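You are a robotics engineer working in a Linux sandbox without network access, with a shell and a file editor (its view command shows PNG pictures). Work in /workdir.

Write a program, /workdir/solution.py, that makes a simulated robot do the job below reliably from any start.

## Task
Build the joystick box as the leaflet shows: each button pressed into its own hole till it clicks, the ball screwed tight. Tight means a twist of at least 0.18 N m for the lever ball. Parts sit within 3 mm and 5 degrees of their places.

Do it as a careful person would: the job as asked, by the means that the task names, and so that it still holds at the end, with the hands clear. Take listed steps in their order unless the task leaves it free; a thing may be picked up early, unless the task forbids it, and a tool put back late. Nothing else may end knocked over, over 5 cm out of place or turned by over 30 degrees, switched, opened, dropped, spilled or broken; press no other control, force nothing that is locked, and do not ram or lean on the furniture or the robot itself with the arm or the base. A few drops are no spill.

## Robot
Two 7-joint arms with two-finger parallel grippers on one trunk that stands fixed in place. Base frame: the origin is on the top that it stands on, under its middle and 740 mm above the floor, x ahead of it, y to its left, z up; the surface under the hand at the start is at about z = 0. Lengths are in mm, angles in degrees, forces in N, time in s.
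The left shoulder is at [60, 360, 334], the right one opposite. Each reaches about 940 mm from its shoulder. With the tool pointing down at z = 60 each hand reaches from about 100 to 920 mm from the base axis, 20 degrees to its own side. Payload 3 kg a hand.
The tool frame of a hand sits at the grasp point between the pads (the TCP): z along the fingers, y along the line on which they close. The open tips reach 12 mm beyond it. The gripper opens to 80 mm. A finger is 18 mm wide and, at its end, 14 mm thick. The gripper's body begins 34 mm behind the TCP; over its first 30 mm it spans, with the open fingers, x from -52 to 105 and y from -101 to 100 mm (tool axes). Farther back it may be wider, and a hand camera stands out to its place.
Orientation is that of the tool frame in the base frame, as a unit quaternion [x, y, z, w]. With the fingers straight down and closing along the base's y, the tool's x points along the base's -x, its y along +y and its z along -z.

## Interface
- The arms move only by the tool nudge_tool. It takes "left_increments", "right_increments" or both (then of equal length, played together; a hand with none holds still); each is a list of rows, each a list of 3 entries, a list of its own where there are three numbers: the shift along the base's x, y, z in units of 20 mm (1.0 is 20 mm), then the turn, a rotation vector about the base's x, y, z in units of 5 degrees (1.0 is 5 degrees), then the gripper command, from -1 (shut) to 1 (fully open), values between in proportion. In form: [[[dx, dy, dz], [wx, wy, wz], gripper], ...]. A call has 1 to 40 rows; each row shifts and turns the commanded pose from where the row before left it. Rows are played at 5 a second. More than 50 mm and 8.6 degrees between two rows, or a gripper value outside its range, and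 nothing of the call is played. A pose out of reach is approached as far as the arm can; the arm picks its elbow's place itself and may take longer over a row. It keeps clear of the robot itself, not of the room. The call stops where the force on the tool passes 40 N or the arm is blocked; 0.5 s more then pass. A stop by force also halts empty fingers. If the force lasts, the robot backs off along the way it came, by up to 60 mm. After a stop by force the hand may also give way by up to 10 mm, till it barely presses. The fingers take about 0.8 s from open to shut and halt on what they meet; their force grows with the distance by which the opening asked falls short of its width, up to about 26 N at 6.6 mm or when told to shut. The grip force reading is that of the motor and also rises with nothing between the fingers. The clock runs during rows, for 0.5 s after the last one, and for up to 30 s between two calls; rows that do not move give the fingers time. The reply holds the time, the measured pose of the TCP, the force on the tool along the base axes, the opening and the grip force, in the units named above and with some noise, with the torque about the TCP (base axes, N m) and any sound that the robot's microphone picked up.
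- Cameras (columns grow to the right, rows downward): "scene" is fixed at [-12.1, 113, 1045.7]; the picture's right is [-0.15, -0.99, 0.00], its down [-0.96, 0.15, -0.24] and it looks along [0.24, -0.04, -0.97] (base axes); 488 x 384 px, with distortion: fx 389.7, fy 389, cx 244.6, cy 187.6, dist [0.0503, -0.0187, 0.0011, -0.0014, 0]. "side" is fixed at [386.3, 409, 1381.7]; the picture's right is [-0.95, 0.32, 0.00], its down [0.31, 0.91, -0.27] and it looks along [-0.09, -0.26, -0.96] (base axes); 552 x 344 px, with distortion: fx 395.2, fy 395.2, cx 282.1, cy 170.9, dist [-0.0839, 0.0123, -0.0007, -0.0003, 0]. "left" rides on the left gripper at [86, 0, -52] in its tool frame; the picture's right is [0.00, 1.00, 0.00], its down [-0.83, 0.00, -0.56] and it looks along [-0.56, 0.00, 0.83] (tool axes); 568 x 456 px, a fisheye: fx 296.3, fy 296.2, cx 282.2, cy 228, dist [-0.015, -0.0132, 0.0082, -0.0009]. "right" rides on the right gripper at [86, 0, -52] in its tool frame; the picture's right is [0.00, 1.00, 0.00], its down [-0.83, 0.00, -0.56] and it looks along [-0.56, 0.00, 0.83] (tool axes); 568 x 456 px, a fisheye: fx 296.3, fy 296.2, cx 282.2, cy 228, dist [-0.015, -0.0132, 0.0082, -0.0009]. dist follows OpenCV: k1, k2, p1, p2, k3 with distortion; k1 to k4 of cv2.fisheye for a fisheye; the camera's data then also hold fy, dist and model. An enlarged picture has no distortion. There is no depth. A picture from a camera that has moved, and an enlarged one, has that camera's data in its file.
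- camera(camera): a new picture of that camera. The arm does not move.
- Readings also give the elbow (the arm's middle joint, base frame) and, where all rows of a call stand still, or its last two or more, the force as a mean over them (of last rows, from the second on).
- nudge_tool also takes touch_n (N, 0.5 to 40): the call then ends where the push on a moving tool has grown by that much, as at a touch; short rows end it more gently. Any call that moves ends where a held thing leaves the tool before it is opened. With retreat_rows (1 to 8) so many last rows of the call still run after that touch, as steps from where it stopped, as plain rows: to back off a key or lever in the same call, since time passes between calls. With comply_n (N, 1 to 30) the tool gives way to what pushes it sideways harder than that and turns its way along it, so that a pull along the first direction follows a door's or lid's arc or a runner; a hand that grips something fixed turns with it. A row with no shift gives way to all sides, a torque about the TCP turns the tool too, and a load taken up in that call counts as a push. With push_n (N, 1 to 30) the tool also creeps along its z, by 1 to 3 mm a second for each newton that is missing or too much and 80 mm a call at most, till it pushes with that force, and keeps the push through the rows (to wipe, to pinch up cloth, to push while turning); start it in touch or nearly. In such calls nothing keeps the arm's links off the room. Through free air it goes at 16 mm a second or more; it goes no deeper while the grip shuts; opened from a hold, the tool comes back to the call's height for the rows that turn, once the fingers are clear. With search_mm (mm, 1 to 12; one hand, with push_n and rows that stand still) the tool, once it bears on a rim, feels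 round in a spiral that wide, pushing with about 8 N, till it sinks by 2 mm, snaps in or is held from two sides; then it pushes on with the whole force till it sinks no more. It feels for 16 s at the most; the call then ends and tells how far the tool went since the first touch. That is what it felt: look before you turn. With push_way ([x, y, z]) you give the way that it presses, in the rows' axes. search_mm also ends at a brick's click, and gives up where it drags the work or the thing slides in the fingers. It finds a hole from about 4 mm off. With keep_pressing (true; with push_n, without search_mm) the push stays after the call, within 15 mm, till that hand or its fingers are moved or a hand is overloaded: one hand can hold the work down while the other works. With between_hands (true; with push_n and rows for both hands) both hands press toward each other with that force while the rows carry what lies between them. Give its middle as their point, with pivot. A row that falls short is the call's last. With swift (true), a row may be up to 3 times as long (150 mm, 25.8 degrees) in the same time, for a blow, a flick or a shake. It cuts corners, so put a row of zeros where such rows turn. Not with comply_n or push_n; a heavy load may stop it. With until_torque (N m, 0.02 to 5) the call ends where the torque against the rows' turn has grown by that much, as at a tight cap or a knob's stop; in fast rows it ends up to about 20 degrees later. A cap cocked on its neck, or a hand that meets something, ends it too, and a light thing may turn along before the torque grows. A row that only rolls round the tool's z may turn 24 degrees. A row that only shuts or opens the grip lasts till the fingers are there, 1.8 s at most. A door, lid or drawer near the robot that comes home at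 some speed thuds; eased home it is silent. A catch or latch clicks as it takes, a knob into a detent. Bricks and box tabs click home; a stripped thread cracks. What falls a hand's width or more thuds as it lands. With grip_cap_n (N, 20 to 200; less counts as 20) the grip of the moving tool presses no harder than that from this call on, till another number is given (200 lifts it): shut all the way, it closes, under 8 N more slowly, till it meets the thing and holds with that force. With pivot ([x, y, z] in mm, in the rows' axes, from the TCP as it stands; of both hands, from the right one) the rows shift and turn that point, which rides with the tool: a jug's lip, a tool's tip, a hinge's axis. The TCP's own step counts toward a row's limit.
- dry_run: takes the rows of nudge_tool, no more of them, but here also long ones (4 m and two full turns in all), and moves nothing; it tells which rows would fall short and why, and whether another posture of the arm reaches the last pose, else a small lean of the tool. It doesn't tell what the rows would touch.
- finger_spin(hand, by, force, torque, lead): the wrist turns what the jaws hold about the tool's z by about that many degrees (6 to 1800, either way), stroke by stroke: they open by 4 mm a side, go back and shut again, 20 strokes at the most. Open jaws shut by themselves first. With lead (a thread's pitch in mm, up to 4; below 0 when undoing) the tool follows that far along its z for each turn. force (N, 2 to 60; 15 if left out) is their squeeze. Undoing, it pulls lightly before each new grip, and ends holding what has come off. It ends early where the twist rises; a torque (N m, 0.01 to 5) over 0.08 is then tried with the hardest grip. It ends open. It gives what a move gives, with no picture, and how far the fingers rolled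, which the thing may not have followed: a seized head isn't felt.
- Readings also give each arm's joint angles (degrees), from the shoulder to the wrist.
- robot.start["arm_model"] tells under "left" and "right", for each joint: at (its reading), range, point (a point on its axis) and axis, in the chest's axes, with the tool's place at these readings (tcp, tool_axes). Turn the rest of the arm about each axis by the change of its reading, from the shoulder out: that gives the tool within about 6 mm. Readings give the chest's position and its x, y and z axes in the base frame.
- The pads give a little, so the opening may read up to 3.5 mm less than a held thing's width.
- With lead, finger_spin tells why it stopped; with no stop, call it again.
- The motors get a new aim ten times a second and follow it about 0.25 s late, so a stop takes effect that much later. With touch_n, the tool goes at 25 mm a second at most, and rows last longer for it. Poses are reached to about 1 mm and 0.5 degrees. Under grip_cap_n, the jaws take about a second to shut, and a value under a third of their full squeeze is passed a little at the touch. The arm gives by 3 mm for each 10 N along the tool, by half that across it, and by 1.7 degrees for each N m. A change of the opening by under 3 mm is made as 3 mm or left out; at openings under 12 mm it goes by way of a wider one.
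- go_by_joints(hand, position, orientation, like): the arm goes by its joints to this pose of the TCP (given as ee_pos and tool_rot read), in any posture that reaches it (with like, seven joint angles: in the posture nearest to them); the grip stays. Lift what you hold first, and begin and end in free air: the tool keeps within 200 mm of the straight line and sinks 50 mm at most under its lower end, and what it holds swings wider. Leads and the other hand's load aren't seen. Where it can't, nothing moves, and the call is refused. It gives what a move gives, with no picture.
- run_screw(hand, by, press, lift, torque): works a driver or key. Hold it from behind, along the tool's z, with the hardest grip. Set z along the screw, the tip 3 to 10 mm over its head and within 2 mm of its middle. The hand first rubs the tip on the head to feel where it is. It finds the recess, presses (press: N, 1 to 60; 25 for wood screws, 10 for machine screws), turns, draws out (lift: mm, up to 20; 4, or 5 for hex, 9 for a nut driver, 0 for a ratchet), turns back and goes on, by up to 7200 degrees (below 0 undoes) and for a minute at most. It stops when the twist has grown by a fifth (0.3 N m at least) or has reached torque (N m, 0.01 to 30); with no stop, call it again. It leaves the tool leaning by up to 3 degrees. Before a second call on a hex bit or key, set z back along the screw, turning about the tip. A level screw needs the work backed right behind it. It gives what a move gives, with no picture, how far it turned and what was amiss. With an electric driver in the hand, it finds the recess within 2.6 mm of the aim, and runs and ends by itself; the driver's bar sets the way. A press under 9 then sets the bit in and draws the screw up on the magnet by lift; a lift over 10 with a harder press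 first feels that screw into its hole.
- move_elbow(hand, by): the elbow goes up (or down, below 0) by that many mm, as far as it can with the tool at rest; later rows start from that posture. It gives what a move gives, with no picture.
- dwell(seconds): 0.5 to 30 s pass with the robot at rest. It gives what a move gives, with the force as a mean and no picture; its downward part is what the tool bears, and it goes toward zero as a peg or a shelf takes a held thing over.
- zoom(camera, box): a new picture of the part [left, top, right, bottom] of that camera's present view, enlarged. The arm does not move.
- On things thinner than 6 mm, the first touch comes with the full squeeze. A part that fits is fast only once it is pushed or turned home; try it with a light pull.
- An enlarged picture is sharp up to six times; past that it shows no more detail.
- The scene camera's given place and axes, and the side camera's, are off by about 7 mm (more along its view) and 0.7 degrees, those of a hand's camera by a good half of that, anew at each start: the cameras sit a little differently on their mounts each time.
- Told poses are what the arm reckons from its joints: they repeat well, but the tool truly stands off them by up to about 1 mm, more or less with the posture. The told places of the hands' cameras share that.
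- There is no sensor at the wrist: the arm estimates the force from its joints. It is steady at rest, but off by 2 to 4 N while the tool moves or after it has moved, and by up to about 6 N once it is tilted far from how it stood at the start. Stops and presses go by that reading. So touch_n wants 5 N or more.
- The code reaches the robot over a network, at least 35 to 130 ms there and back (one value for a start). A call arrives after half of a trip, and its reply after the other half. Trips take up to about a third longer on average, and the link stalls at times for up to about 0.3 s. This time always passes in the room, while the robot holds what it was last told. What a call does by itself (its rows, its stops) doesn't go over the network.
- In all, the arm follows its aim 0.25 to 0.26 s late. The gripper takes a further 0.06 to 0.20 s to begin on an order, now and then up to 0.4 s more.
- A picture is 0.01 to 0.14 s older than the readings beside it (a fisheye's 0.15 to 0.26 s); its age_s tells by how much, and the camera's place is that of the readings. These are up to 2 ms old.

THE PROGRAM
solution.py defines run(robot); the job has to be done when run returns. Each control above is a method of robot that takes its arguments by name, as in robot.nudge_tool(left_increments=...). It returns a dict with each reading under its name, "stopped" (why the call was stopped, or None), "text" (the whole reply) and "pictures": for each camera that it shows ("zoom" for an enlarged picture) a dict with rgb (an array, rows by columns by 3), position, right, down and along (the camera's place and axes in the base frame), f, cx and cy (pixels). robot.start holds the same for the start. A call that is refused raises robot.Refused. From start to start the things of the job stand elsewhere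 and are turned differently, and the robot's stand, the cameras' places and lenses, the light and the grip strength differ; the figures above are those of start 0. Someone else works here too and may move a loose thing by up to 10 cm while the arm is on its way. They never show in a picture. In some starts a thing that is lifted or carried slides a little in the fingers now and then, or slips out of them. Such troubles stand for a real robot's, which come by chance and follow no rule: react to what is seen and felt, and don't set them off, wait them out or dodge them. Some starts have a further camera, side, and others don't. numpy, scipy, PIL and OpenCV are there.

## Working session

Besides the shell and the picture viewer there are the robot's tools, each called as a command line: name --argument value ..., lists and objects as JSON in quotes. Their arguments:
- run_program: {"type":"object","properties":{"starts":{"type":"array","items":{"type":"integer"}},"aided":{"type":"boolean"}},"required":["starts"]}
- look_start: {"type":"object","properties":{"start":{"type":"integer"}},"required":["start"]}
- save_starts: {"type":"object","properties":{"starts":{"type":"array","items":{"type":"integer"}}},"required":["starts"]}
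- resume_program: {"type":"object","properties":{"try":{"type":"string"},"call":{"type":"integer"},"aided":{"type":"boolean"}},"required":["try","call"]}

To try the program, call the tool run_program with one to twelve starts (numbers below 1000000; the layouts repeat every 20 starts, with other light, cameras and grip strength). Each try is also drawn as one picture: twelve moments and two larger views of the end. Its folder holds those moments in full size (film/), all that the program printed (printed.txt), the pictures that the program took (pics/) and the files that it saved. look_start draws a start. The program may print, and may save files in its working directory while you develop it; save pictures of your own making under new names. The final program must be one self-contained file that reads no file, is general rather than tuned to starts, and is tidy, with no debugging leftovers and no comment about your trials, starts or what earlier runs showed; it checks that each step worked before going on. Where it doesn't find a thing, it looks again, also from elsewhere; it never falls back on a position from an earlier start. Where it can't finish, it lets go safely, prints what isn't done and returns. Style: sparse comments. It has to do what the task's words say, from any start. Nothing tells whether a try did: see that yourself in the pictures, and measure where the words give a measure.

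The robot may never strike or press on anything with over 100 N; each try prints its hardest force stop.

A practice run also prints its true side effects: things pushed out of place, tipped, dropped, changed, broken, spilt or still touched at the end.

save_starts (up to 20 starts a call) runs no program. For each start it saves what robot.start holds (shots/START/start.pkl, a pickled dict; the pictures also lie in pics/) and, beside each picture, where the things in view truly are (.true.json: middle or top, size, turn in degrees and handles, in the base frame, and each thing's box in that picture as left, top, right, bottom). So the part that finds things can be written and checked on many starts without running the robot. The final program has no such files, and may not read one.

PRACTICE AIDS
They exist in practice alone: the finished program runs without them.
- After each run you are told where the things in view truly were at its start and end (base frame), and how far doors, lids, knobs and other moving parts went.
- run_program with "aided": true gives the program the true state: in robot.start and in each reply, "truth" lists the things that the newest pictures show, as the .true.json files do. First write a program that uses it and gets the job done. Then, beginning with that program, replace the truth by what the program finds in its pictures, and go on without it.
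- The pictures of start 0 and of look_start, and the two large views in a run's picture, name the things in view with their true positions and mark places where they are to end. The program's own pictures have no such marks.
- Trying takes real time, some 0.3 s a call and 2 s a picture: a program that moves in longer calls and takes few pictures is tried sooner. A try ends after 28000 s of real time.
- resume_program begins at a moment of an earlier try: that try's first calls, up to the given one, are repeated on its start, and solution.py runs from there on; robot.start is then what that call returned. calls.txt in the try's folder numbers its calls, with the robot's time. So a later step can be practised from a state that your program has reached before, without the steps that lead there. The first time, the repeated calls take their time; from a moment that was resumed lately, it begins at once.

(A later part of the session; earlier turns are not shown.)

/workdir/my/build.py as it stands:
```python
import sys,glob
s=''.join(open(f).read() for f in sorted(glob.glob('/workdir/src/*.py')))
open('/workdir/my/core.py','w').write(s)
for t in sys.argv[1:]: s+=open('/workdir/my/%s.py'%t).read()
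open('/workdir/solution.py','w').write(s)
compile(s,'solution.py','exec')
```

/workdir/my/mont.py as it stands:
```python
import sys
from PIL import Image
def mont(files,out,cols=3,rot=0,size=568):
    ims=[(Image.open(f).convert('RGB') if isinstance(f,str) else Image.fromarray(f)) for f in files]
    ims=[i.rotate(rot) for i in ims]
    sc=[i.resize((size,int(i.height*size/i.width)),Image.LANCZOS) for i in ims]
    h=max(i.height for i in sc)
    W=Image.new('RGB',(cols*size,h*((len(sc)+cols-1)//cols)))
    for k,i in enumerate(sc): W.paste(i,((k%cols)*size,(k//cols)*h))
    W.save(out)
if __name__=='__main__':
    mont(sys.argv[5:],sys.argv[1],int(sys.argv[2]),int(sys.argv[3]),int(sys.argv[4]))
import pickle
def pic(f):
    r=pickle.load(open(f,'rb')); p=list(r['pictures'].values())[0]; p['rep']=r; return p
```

run_program --starts '[110,111,112,113,114,115,116,117,118,119]' --aided true

```text
start 110: the program ran to its end; ended at 37 s after 41 calls; force stops 0; side effects: none; picture: runs/016_start110/film.png
truly, at the start (base frame, mm): shaft sleeve middle [463.0, 203.0, 25.0], turned 71.0 degrees; dust washer middle [275.0, 311.0, 22.0], turned 90.0 degrees; large red arcade button middle [192.0, -285.0, 24.0], turned 98.0 degrees; large yellow arcade button middle [339.0, -247.0, 24.0], turned 72.0 degrees; large green arcade button middle [130.0, -34.0, 15.0], turned -107.0 degrees; large blue arcade button middle [446.0, -155.0, 24.0], turned 47.0 degrees; large white arcade button middle [150.0, -130.0, 16.0], turned 90.0 degrees; large orange arcade button middle [446.0, -234.0, 24.0], turned -104.0 degrees; small teal arcade button middle [425.0, -287.0, 24.0], turned 37.0 degrees; small purple arcade button middle [459.0, -90.0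, 24.0], turned -123.0 degrees; lever ball middle [429.0, 351.0, 26.0], turned -103.0 degrees; joystick box leaflet middle [592.0, 47.0, 133.0], turned -90.0 degrees; joystick case middle [335.0, 85.0, 55.0], turned -90.0 degrees
truly, at the end (base frame, mm): shaft sleeve middle [463.0, 203.0, 25.0], turned 71.0 degrees; dust washer middle [275.0, 311.0, 22.0], turned 90.0 degrees; large red arcade button middle [192.0, -285.0, 24.0], turned 98.0 degrees; large yellow arcade button middle [339.0, -247.0, 24.0], turned 72.0 degrees; large green arcade button middle [130.0, -34.0, 15.0], turned -107.0 degrees; large blue arcade button middle [446.0, -155.0, 24.0], turned 47.0 degrees; large white arcade button middle [150.0, -130.0, 16.0], turned 90.0 degrees; large orange arcade button middle [446.0, -234.0, 24.0], turned -104.0 degrees; small teal arcade button middle [425.0, -287.0, 24.0], turned 37.0 degrees; small purple arcade button middle [459.0, -90.0, 24.0], turned -123.0 degrees; lever ball middle [429.0, 351.0, 26.0], turned -103.0 degrees; joystick case middle [335.0, 85.0, 55.0], turned -90.0 degrees; joystick box leaflet middle [592.0, 47.0, 133.0], turned -90.0 degrees; grey project board middle [325.0, 85.0, 5.0], turned -90.0 degrees
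right [380.  25. 330.] err 2.071231517720798 None

start 111: the program ran to its end; ended at 38 s after 41 calls; force stops 0; side effects: none; picture: runs/016_start111/film.png
truly, at the start (base frame, mm): shaft sleeve middle [515.0, 357.0, 25.0], turned 125.0 degrees; dust washer middle [325.0, 361.0, 22.0], turned 90.0 degrees; large red arcade button middle [210.0, -162.0, 19.0], turned -20.0 degrees; large yellow arcade button middle [383.0, -74.0, 24.0], turned 44.0 degrees; large green arcade button middle [241.0, 110.0, 24.0], turned 155.0 degrees; large blue arcade button middle [402.0, -288.0, 16.0], turned -1.0 degrees; large white arcade button middle [294.0, -140.0, 24.0], turned -121.0 degrees; large orange arcade button middle [466.0, -224.0, 24.0], turned -128.0 degrees; small teal arcade button middle [471.0, -138.0, 24.0], turned -142.0 degrees; small purple arcade button middle [519.0, -82.0, 24.0], turned 90.0 degrees; lever ball middle [384.0, 408.0, 26.0], turned -30.0 degrees; peg rest middle [325.0, 395.0, 17.0], turned -90.0 degrees; joystick box leaflet middle [650.0, 135.0, 133.0], turned -90.0 degrees; joystick case middle [385.0, 135.0, 55.0], turned -90.0 degrees; grey project board middle [375.0, 135.0, 5.0], turned -90.0 degrees
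truly, at the end (base frame, mm): shaft sleeve middle [515.0, 357.0, 25.0], turned 125.0 degrees; dust washer middle [325.0, 361.0, 22.0], turned 90.0 degrees; large red arcade button middle [210.0, -162.0, 19.0], turned -20.0 degrees; large yellow arcade button middle [383.0, -74.0, 24.0], turned 44.0 degrees; large green arcade button middle [241.0, 110.0, 24.0], turned 155.0 degrees; large blue arcade button middle [402.0, -288.0, 16.0], turned -1.0 degrees; large white arcade button middle [294.0, -140.0, 24.0], turned -121.0 degrees; large orange arcade button middle [466.0, -224.0, 24.0], turned -128.0 degrees; small teal arcade button middle [471.0, -138.0, 24.0], turned -142.0 degrees; small purple arcade button middle [519.0, -82.0, 24.0], turned 90.0 degrees; lever ball middle [384.0, 408.0, 26.0], turned -30.0 degrees; joystick case middle [385.0, 135.0, 55.0], turned -90.0 degrees; grey project board middle [375.0, 135.0, 5.0], turned -90.0 degrees; joystick box leaflet middle [650.0, 135.0, 133.0], turned -90.0 degrees

start 112: the program ran to its end; ended at 37 s after 41 calls; force stops 0; side effects: none; picture: runs/016_start112/film.png
truly, at the start (base frame, mm): shaft sleeve middle [512.0, 154.0, 25.0], turned -122.0 degrees; dust washer middle [325.0, 311.0, 22.0], turned 90.0 degrees; large red arcade button middle [209.0, -294.0, 19.0], turned 107.0 degrees; large yellow arcade button middle [273.0, -341.0, 15.0], turned -79.0 degrees; large green arcade button middle [208.0, 93.0, 15.0], turned 97.0 degrees; large blue arcade button middle [442.0, -241.0, 24.0], turned 7.0 degrees; large white arcade button middle [165.0, -204.0, 15.0], turned 96.0 degrees; large orange arcade button middle [338.0, -153.0, 24.0], turned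 -139.0 degrees; small teal arcade button middle [341.0, -338.0, 15.0], turned -121.0 degrees; small purple arcade button middle [502.0, 104.0, 24.0], turned 90.0 degrees; lever ball middle [421.0, 378.0, 26.0], turned 45.0 degrees; joystick box leaflet middle [651.0, 13.0, 133.0], turned -89.0 degrees; joystick case middle [385.0, 85.0, 55.0], turned -90.0 degrees; grey project board middle [375.0, 85.0, 5.0], turned -90.0 degrees; peg rest middle [325.0, 345.0, 17.0], turned -90.0 degrees
truly, at the end (base frame, mm): shaft sleeve middle [512.0, 154.0, 25.0], turned -122.0 degrees; dust washer middle [325.0, 311.0, 22.0], turned 90.0 degrees; large red arcade button middle [209.0, -294.0, 19.0], turned 107.0 degrees; large yellow arcade button middle [273.0, -341.0, 15.0], turned -79.0 degrees; large green arcade button middle [208.0, 93.0, 15.0], turned 97.0 degrees; large blue arcade button middle [442.0, -241.0, 24.0], turned 7.0 degrees; large white arcade button middle [165.0, -204.0, 15.0], turned 96.0 degrees; large orange arcade button middle [338.0, -153.0, 24.0], turned -139.0 degrees; small teal arcade button middle [341.0, -338.0, 15.0], turned -121.0 degrees; small purple arcade button middle [502.0, 104.0, 24.0], turned 90.0 degrees; lever ball middle [421.0, 378.0, 26.0], turned 45.0 degrees; joystick case middle [385.0, 85.0, 55.0], turned -90.0 degrees; grey project board middle [375.0, 85.0, 5.0], turned -90.0 degrees; joystick box leaflet middle [651.0, 13.0, 133.0], turned -89.0 degrees
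right [380.  25. 330.] err 2.244994432064365 None

start 113: the program ran to its end; ended at 40 s after 41 calls; force stops 0; side effects: none; picture: runs/016_start113/film.png
truly, at the start (base frame, mm): shaft sleeve middle [510.0, 174.0, 25.0], turned -12.0 degrees; dust washer middle [325.0, 211.0, 22.0], turned 90.0 degrees; large red arcade button middle [199.0, -288.0, 16.0], turned -94.0 degrees; large yellow arcade button middle [350.0, -435.0, 16.0], turned -38.0 degrees; large green arcade button middle [252.0, -172.0, 24.0], turned -67.0 degrees; large blue arcade button middle [381.0, -345.0, 24.0], turned -86.0 degrees; large white arcade button middle [295.0, -364.0, 24.0], turned -103.0 degrees; large orange arcade button middle [510.0, -269.0, 24.0], turned 153.0 degrees; small teal arcade button middle [409.0, -238.0, 24.0], turned 103.0 degrees; small purple arcade button middle [506.0, -117.0, 24.0], turned -30.0 degrees; lever ball middle [354.0, 373.0, 26.0], turned 90.0 degrees; joystick box leaflet middle [649.0, 61.0, 133.0], turned -91.0 degrees; joystick case middle [385.0, -15.0, 55.0], turned -90.0 degrees; grey project board middle [375.0, -15.0, 5.0], turned -90.0 degrees; peg rest middle [325.0, 245.0, 17.0], turned -90.0 degrees
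truly, at the end (base frame, mm): shaft sleeve middle [510.0, 174.0, 25.0], turned -12.0 degrees; dust washer middle [325.0, 211.0, 22.0], turned 90.0 degrees; large red arcade button middle [199.0, -288.0, 16.0], turned -94.0 degrees; large yellow arcade button middle [350.0, -435.0, 16.0], turned -38.0 degrees; large green arcade button middle [252.0, -172.0, 24.0], turned -67.0 degrees; large blue arcade button middle [381.0, -345.0, 24.0], turned -86.0 degrees; large white arcade button middle [295.0, -364.0, 24.0], turned -103.0 degrees; large orange arcade button middle [510.0, -269.0, 24.0], turned 153.0 degrees; small teal arcade button middle [409.0, -238.0, 24.0], turned 103.0 degrees; small purple arcade button middle [506.0, -117.0, 24.0], turned -30.0 degrees; lever ball middle [354.0, 373.0, 26.0], turned 90.0 degrees; joystick case middle [385.0, -15.0, 55.0], turned -90.0 degrees; grey project board middle [375.0, -15.0, 5.0], turned -90.0 degrees; joystick box leaflet middle [649.0, 61.0, 133.0], turned -91.0 degrees

start 114: the program ran to its end; ended at 37 s after 41 calls; force stops 0; side effects: none; picture: runs/016_start114/film.png
truly, at the start (base frame, mm): shaft sleeve middle [464.0, 206.0, 25.0], turned 114.0 degrees; dust washer middle [275.0, 311.0, 22.0], turned 90.0 degrees; large red arcade button middle [148.0, -269.0, 16.0], turned -53.0 degrees; large yellow arcade button middle [446.0, -216.0, 24.0], turned 131.0 degrees; large green arcade button middle [185.0, 72.0, 24.0], turned -92.0 degrees; large blue arcade button middle [278.0, -209.0, 24.0], turned 14.0 degrees; large white arcade button middle [67.0, -170.0, 15.0], turned 139.0 degrees; large orange arcade button middle [345.0, -257.0, 24.0], turned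 22.0 degrees; small teal arcade button middle [242.0, -353.0, 13.0], turned 42.0 degrees; small purple arcade button middle [437.0, -143.0, 24.0], turned 167.0 degrees; lever ball middle [290.0, 436.0, 26.0], turned 65.0 degrees; joystick box leaflet middle [589.0, 99.0, 133.0], turned -90.0 degrees; joystick case middle [335.0, 85.0, 55.0], turned -90.0 degrees; peg rest middle [275.0, 345.0, 17.0], turned -90.0 degrees
truly, at the end (base frame, mm): shaft sleeve middle [464.0, 206.0, 25.0], turned 114.0 degrees; dust washer middle [275.0, 311.0, 22.0], turned 90.0 degrees; large red arcade button middle [148.0, -269.0, 16.0], turned -53.0 degrees; large yellow arcade button middle [446.0, -216.0, 24.0], turned 131.0 degrees; large green arcade button middle [185.0, 72.0, 24.0], turned -92.0 degrees; large blue arcade button middle [278.0, -209.0, 24.0], turned 14.0 degrees; large white arcade button middle [67.0, -170.0, 15.0], turned 139.0 degrees; large orange arcade button middle [345.0, -257.0, 24.0], turned 22.0 degrees; small teal arcade button middle [242.0, -353.0, 13.0], turned 42.0 degrees; small purple arcade button middle [437.0, -143.0, 24.0], turned 167.0 degrees; lever ball middle [290.0, 436.0, 26.0], turned 65.0 degrees; joystick case middle [335.0, 85.0, 55.0], turned -90.0 degrees; joystick box leaflet middle [589.0, 99.0, 133.0], turned -90.0 degrees; grey project board middle [325.0, 85.0, 5.0], turned -90.0 degrees

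start 115: the program ran to its end; ended at 40 s after 41 calls; force stops 0; side effects: none; picture: runs/016_start115/film.png
truly, at the start (base frame, mm): shaft sleeve middle [541.0, 241.0, 13.0], turned -80.0 degrees; dust washer middle [325.0, 311.0, 22.0], turned 90.0 degrees; large red arcade button middle [233.0, -240.0, 24.0], turned -39.0 degrees; large yellow arcade button middle [507.0, -251.0, 24.0], turned -35.0 degrees; large green arcade button middle [190.0, -89.0, 15.0], turned -117.0 degrees; large blue arcade button middle [400.0, -255.0, 24.0], turned 159.0 degrees; large white arcade button middle [141.0, -188.0, 15.0], turned -3.0 degrees; large orange arcade button middle [293.0, -330.0, 19.0], turned 73.0 degrees; small teal arcade button middle [461.0, -176.0, 24.0], turned 110.0 degrees; small purple arcade button middle [428.0, -106.0, 24.0], turned -97.0 degrees; lever ball middle [274.0, 458.0, 26.0], turned 116.0 degrees; joystick box leaflet middle [650.0, 85.0, 133.0], turned -90.0 degrees; joystick case middle [385.0, 85.0, 55.0], turned -90.0 degrees
truly, at the end (base frame, mm): shaft sleeve middle [541.0, 241.0, 13.0], turned -80.0 degrees; dust washer middle [325.0, 311.0, 22.0], turned 90.0 degrees; large red arcade button middle [233.0, -240.0, 24.0], turned -39.0 degrees; large yellow arcade button middle [507.0, -251.0, 24.0], turned -35.0 degrees; large green arcade button middle [190.0, -89.0, 15.0], turned -117.0 degrees; large blue arcade button middle [400.0, -255.0, 24.0], turned 159.0 degrees; large white arcade button middle [141.0, -188.0, 15.0], turned -3.0 degrees; large orange arcade button middle [293.0, -330.0, 19.0], turned 73.0 degrees; small teal arcade button middle [461.0, -176.0, 24.0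], turned 110.0 degrees; small purple arcade button middle [428.0, -106.0, 24.0], turned -97.0 degrees; lever ball middle [274.0, 458.0, 26.0], turned 116.0 degrees; joystick case middle [385.0, 85.0, 55.0], turned -90.0 degrees; grey project board middle [375.0, 85.0, 5.0], turned -90.0 degrees; joystick box leaflet middle [650.0, 85.0, 133.0], turned -90.0 degrees

start 116: the program ran to its end; ended at 38 s after 41 calls; force stops 0; side effects: none; picture: runs/016_start116/film.png
truly, at the start (base frame, mm): shaft sleeve middle [510.0, 241.0, 25.0], turned -38.0 degrees; dust washer middle [325.0, 361.0, 22.0], turned 90.0 degrees; large red arcade button middle [196.0, -208.0, 16.0], turned 93.0 degrees; large yellow arcade button middle [468.0, -208.0, 24.0], turned -120.0 degrees; large green arcade button middle [234.0, 8.0, 24.0], turned -76.0 degrees; large blue arcade button middle [389.0, -247.0, 24.0], turned 29.0 degrees; large white arcade button middle [281.0, -168.0, 24.0], turned -9.0 degrees; large orange arcade button middle [194.0, -250.0, 16.0], turned 166.0 degrees; small teal arcade button middle [403.0, -95.0, 24.0], turned 14.0 degrees; small purple arcade button middle [456.0, -54.0, 24.0], turned -107.0 degrees; lever ball middle [493.0, 367.0, 26.0], turned -7.0 degrees; joystick box leaflet middle [646.0, 140.0, 133.0], turned -90.0 degrees; joystick case middle [385.0, 135.0, 55.0], turned -90.0 degrees; grey project board middle [375.0, 135.0, 5.0], turned -90.0 degrees; peg rest middle [325.0, 395.0, 17.0], turned -90.0 degrees
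truly, at the end (base frame, mm): shaft sleeve middle [510.0, 241.0, 25.0], turned -38.0 degrees; dust washer middle [325.0, 361.0, 22.0], turned 90.0 degrees; large red arcade button middle [196.0, -208.0, 16.0], turned 93.0 degrees; large yellow arcade button middle [468.0, -208.0, 24.0], turned -120.0 degrees; large green arcade button middle [234.0, 8.0, 24.0], turned -76.0 degrees; large blue arcade button middle [389.0, -247.0, 24.0], turned 29.0 degrees; large white arcade button middle [281.0, -168.0, 24.0], turned -9.0 degrees; large orange arcade button middle [194.0, -250.0, 16.0], turned 166.0 degrees; small teal arcade button middle [403.0, -95.0, 24.0], turned 14.0 degrees; small purple arcade button middle [456.0, -54.0, 24.0], turned -107.0 degrees; lever ball middle [493.0, 367.0, 26.0], turned -7.0 degrees; joystick case middle [385.0, 135.0, 55.0], turned -90.0 degrees; grey project board middle [375.0, 135.0, 5.0], turned -90.0 degrees; joystick box leaflet middle [646.0, 140.0, 133.0], turned -90.0 degrees

start 117: the program ran to its end; ended at 38 s after 41 calls; force stops 0; side effects: none; picture: runs/016_start117/film.png
truly, at the start (base frame, mm): shaft sleeve middle [470.0, 207.0, 25.0], turned 86.0 degrees; dust washer middle [275.0, 261.0, 22.0], turned 90.0 degrees; large red arcade button middle [111.0, -211.0, 15.0], turned 70.0 degrees; large yellow arcade button middle [384.0, -218.0, 24.0], turned 104.0 degrees; large green arcade button middle [154.0, 15.0, 16.0], turned 108.0 degrees; large blue arcade button middle [411.0, -296.0, 24.0], turned -50.0 degrees; large white arcade button middle [258.0, -300.0, 24.0], turned -36.0 degrees; large orange arcade button middle [264.0, -155.0, 24.0], turned 36.0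 degrees; small teal arcade button middle [473.0, -247.0, 24.0], turned -64.0 degrees; small purple arcade button middle [461.0, -180.0, 24.0], turned 38.0 degrees; lever ball middle [353.0, 370.0, 26.0], turned -131.0 degrees; joystick box leaflet middle [602.0, 51.0, 133.0], turned -89.0 degrees; peg rest middle [275.0, 295.0, 17.0], turned -90.0 degrees; joystick case middle [335.0, 35.0, 55.0], turned -90.0 degrees
truly, at the end (base frame, mm): shaft sleeve middle [470.0, 207.0, 25.0], turned 86.0 degrees; dust washer middle [275.0, 261.0, 22.0], turned 90.0 degrees; large red arcade button middle [111.0, -211.0, 15.0], turned 70.0 degrees; large yellow arcade button middle [384.0, -218.0, 24.0], turned 104.0 degrees; large green arcade button middle [154.0, 15.0, 16.0], turned 108.0 degrees; large blue arcade button middle [411.0, -296.0, 24.0], turned -50.0 degrees; large white arcade button middle [258.0, -300.0, 24.0], turned -36.0 degrees; large orange arcade button middle [264.0, -155.0, 24.0], turned 36.0 degrees; small teal arcade button middle [473.0, -247.0, 24.0], turned -64.0 degrees; small purple arcade button middle [461.0, -180.0, 24.0], turned 38.0 degrees; lever ball middle [353.0, 370.0, 26.0], turned -131.0 degrees; joystick case middle [335.0, 35.0, 55.0], turned -90.0 degrees; grey project board middle [325.0, 35.0, 5.0], turned -90.0 degrees; joystick box leaflet middle [602.0, 51.0, 133.0], turned -89.0 degrees

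start 118: the program ran to its end; ended at 38 s after 41 calls; force stops 0; side effects: none; picture: runs/016_start118/film.png
truly, at the start (base frame, mm): shaft sleeve middle [490.0, 352.0, 25.0], turned 161.0 degrees; dust washer middle [325.0, 361.0, 22.0], turned 90.0 degrees; large red arcade button middle [276.0, -169.0, 24.0], turned 33.0 degrees; large yellow arcade button middle [218.0, -289.0, 15.0], turned 135.0 degrees; large green arcade button middle [116.0, 60.0, 15.0], turned 12.0 degrees; large blue arcade button middle [519.0, -154.0, 24.0], turned -102.0 degrees; large white arcade button middle [139.0, -238.0, 15.0], turned -27.0 degrees; large orange arcade button middle [379.0, -198.0, 24.0], turned 7.0 degrees; small teal arcade button middle [337.0, -107.0, 24.0], turned 119.0 degrees; small purple arcade button middle [412.0, -71.0, 24.0], turned -31.0 degrees; lever ball middle [456.0, 426.0, 26.0], turned -146.0 degrees; joystick box leaflet middle [653.0, 118.0, 133.0], turned -90.0 degrees; peg rest middle [325.0, 395.0, 17.0], turned -90.0 degrees; joystick case middle [385.0, 135.0, 55.0], turned -90.0 degrees; grey project board middle [375.0, 135.0, 5.0], turned -90.0 degrees
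truly, at the end (base frame, mm): shaft sleeve middle [490.0, 352.0, 25.0], turned 161.0 degrees; dust washer middle [325.0, 361.0, 22.0], turned 90.0 degrees; large red arcade button middle [276.0, -169.0, 24.0], turned 33.0 degrees; large yellow arcade button middle [218.0, -289.0, 15.0], turned 135.0 degrees; large green arcade button middle [116.0, 60.0, 15.0], turned 12.0 degrees; large blue arcade button middle [519.0, -154.0, 24.0], turned -102.0 degrees; large white arcade button middle [139.0, -238.0, 15.0], turned -27.0 degrees; large orange arcade button middle [379.0, -198.0, 24.0], turned 7.0 degrees; small teal arcade button middle [337.0, -107.0, 24.0], turned 119.0 degrees; small purple arcade button middle [412.0, -71.0, 24.0], turned -31.0 degrees; lever ball middle [456.0, 426.0, 26.0], turned -146.0 degrees; joystick case middle [385.0, 135.0, 55.0], turned -90.0 degrees; grey project board middle [375.0, 135.0, 5.0], turned -90.0 degrees; joystick box leaflet middle [653.0, 118.0, 133.0], turned -90.0 degrees

start 119: the program ran to its end; ended at 36 s after 41 calls; force stops 0; side effects: none; picture: runs/016_start119/film.png
truly, at the start (base frame, mm): shaft sleeve middle [421.0, 279.0, 25.0], turned -79.0 degrees; dust washer middle [325.0, 311.0, 22.0], turned 90.0 degrees; large red arcade button middle [107.0, -192.0, 15.0], turned -111.0 degrees; large yellow arcade button middle [336.0, -125.0, 24.0], turned -179.0 degrees; large green arcade button middle [252.0, -80.0, 24.0], turned 90.0 degrees; large blue arcade button middle [442.0, -302.0, 24.0], turned -128.0 degrees; large white arcade button middle [291.0, -265.0, 24.0], turned -141.0 degrees; large orange arcade button middle [500.0, -183.0, 24.0], turned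 -88.0 degrees; small teal arcade button middle [400.0, -207.0, 24.0], turned 45.0 degrees; small purple arcade button middle [435.0, -125.0, 24.0], turned 90.0 degrees; lever ball middle [269.0, 445.0, 26.0], turned -97.0 degrees; joystick box leaflet middle [645.0, 73.0, 133.0], turned -92.0 degrees; peg rest middle [325.0, 345.0, 17.0], turned -90.0 degrees; joystick case middle [385.0, 85.0, 55.0], turned -90.0 degrees; grey project board middle [375.0, 85.0, 5.0], turned -90.0 degrees
truly, at the end (base frame, mm): shaft sleeve middle [421.0, 279.0, 25.0], turned -79.0 degrees; dust washer middle [325.0, 311.0, 22.0], turned 90.0 degrees; large red arcade button middle [107.0, -192.0, 15.0], turned -111.0 degrees; large yellow arcade button middle [336.0, -125.0, 24.0], turned -179.0 degrees; large green arcade button middle [252.0, -80.0, 24.0], turned 90.0 degrees; large blue arcade button middle [442.0, -302.0, 24.0], turned -128.0 degrees; large white arcade button middle [291.0, -265.0, 24.0], turned -141.0 degrees; large orange arcade button middle [500.0, -183.0, 24.0], turned -88.0 degrees; small teal arcade button middle [400.0, -207.0, 24.0], turned 45.0 degrees; small purple arcade button middle [435.0, -125.0, 24.0], turned 90.0 degrees; lever ball middle [269.0, 445.0, 26.0], turned -97.0 degrees; joystick case middle [385.0, 85.0, 55.0], turned -90.0 degrees; grey project board middle [375.0, 85.0, 5.0], turned -90.0 degrees; joystick box leaflet middle [645.0, 73.0, 133.0], turned -92.0 degrees
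```

```bash
cd /workdir
cat > my/ds.py <<'E'
import sys,pickle,glob; sys.path.insert(0,'/workdir/my')
import numpy as np
from mont import mont
def load(i):
    o,t=pickle.load(open(glob.glob(f'/workdir/runs/01[56]_start{100+i}/data.pkl')[0],'rb'))
    T={}
    for n in ['teal','purple','red','yellow','green','blue','white','orange','sleeve','washer','ball','case','leaflet','rest','board']:
        for k,v in t.items():
            if {'case':'joystick case','red':'red arc'}.get(n,n) in k: T[n]=v
    return o,T
E
python3 - <<'E'
from my.ds import *
D=[load(i) for i in range(20)]
mont([D[i][0][k][0]['rgb'] for i in (1,6,14,15) for k in ['nearright','farright','nearleft','farleft']],'my/m1.png',4,0,480)
mont([D[i][0]['zwhite'][0]['rgb'] for i in range(20)]+[D[i][0]['zsleeve'][0]['rgb'] for i in range(10,20)],'my/m2.png',10,0,190)
E
```

```text
(no output)
```

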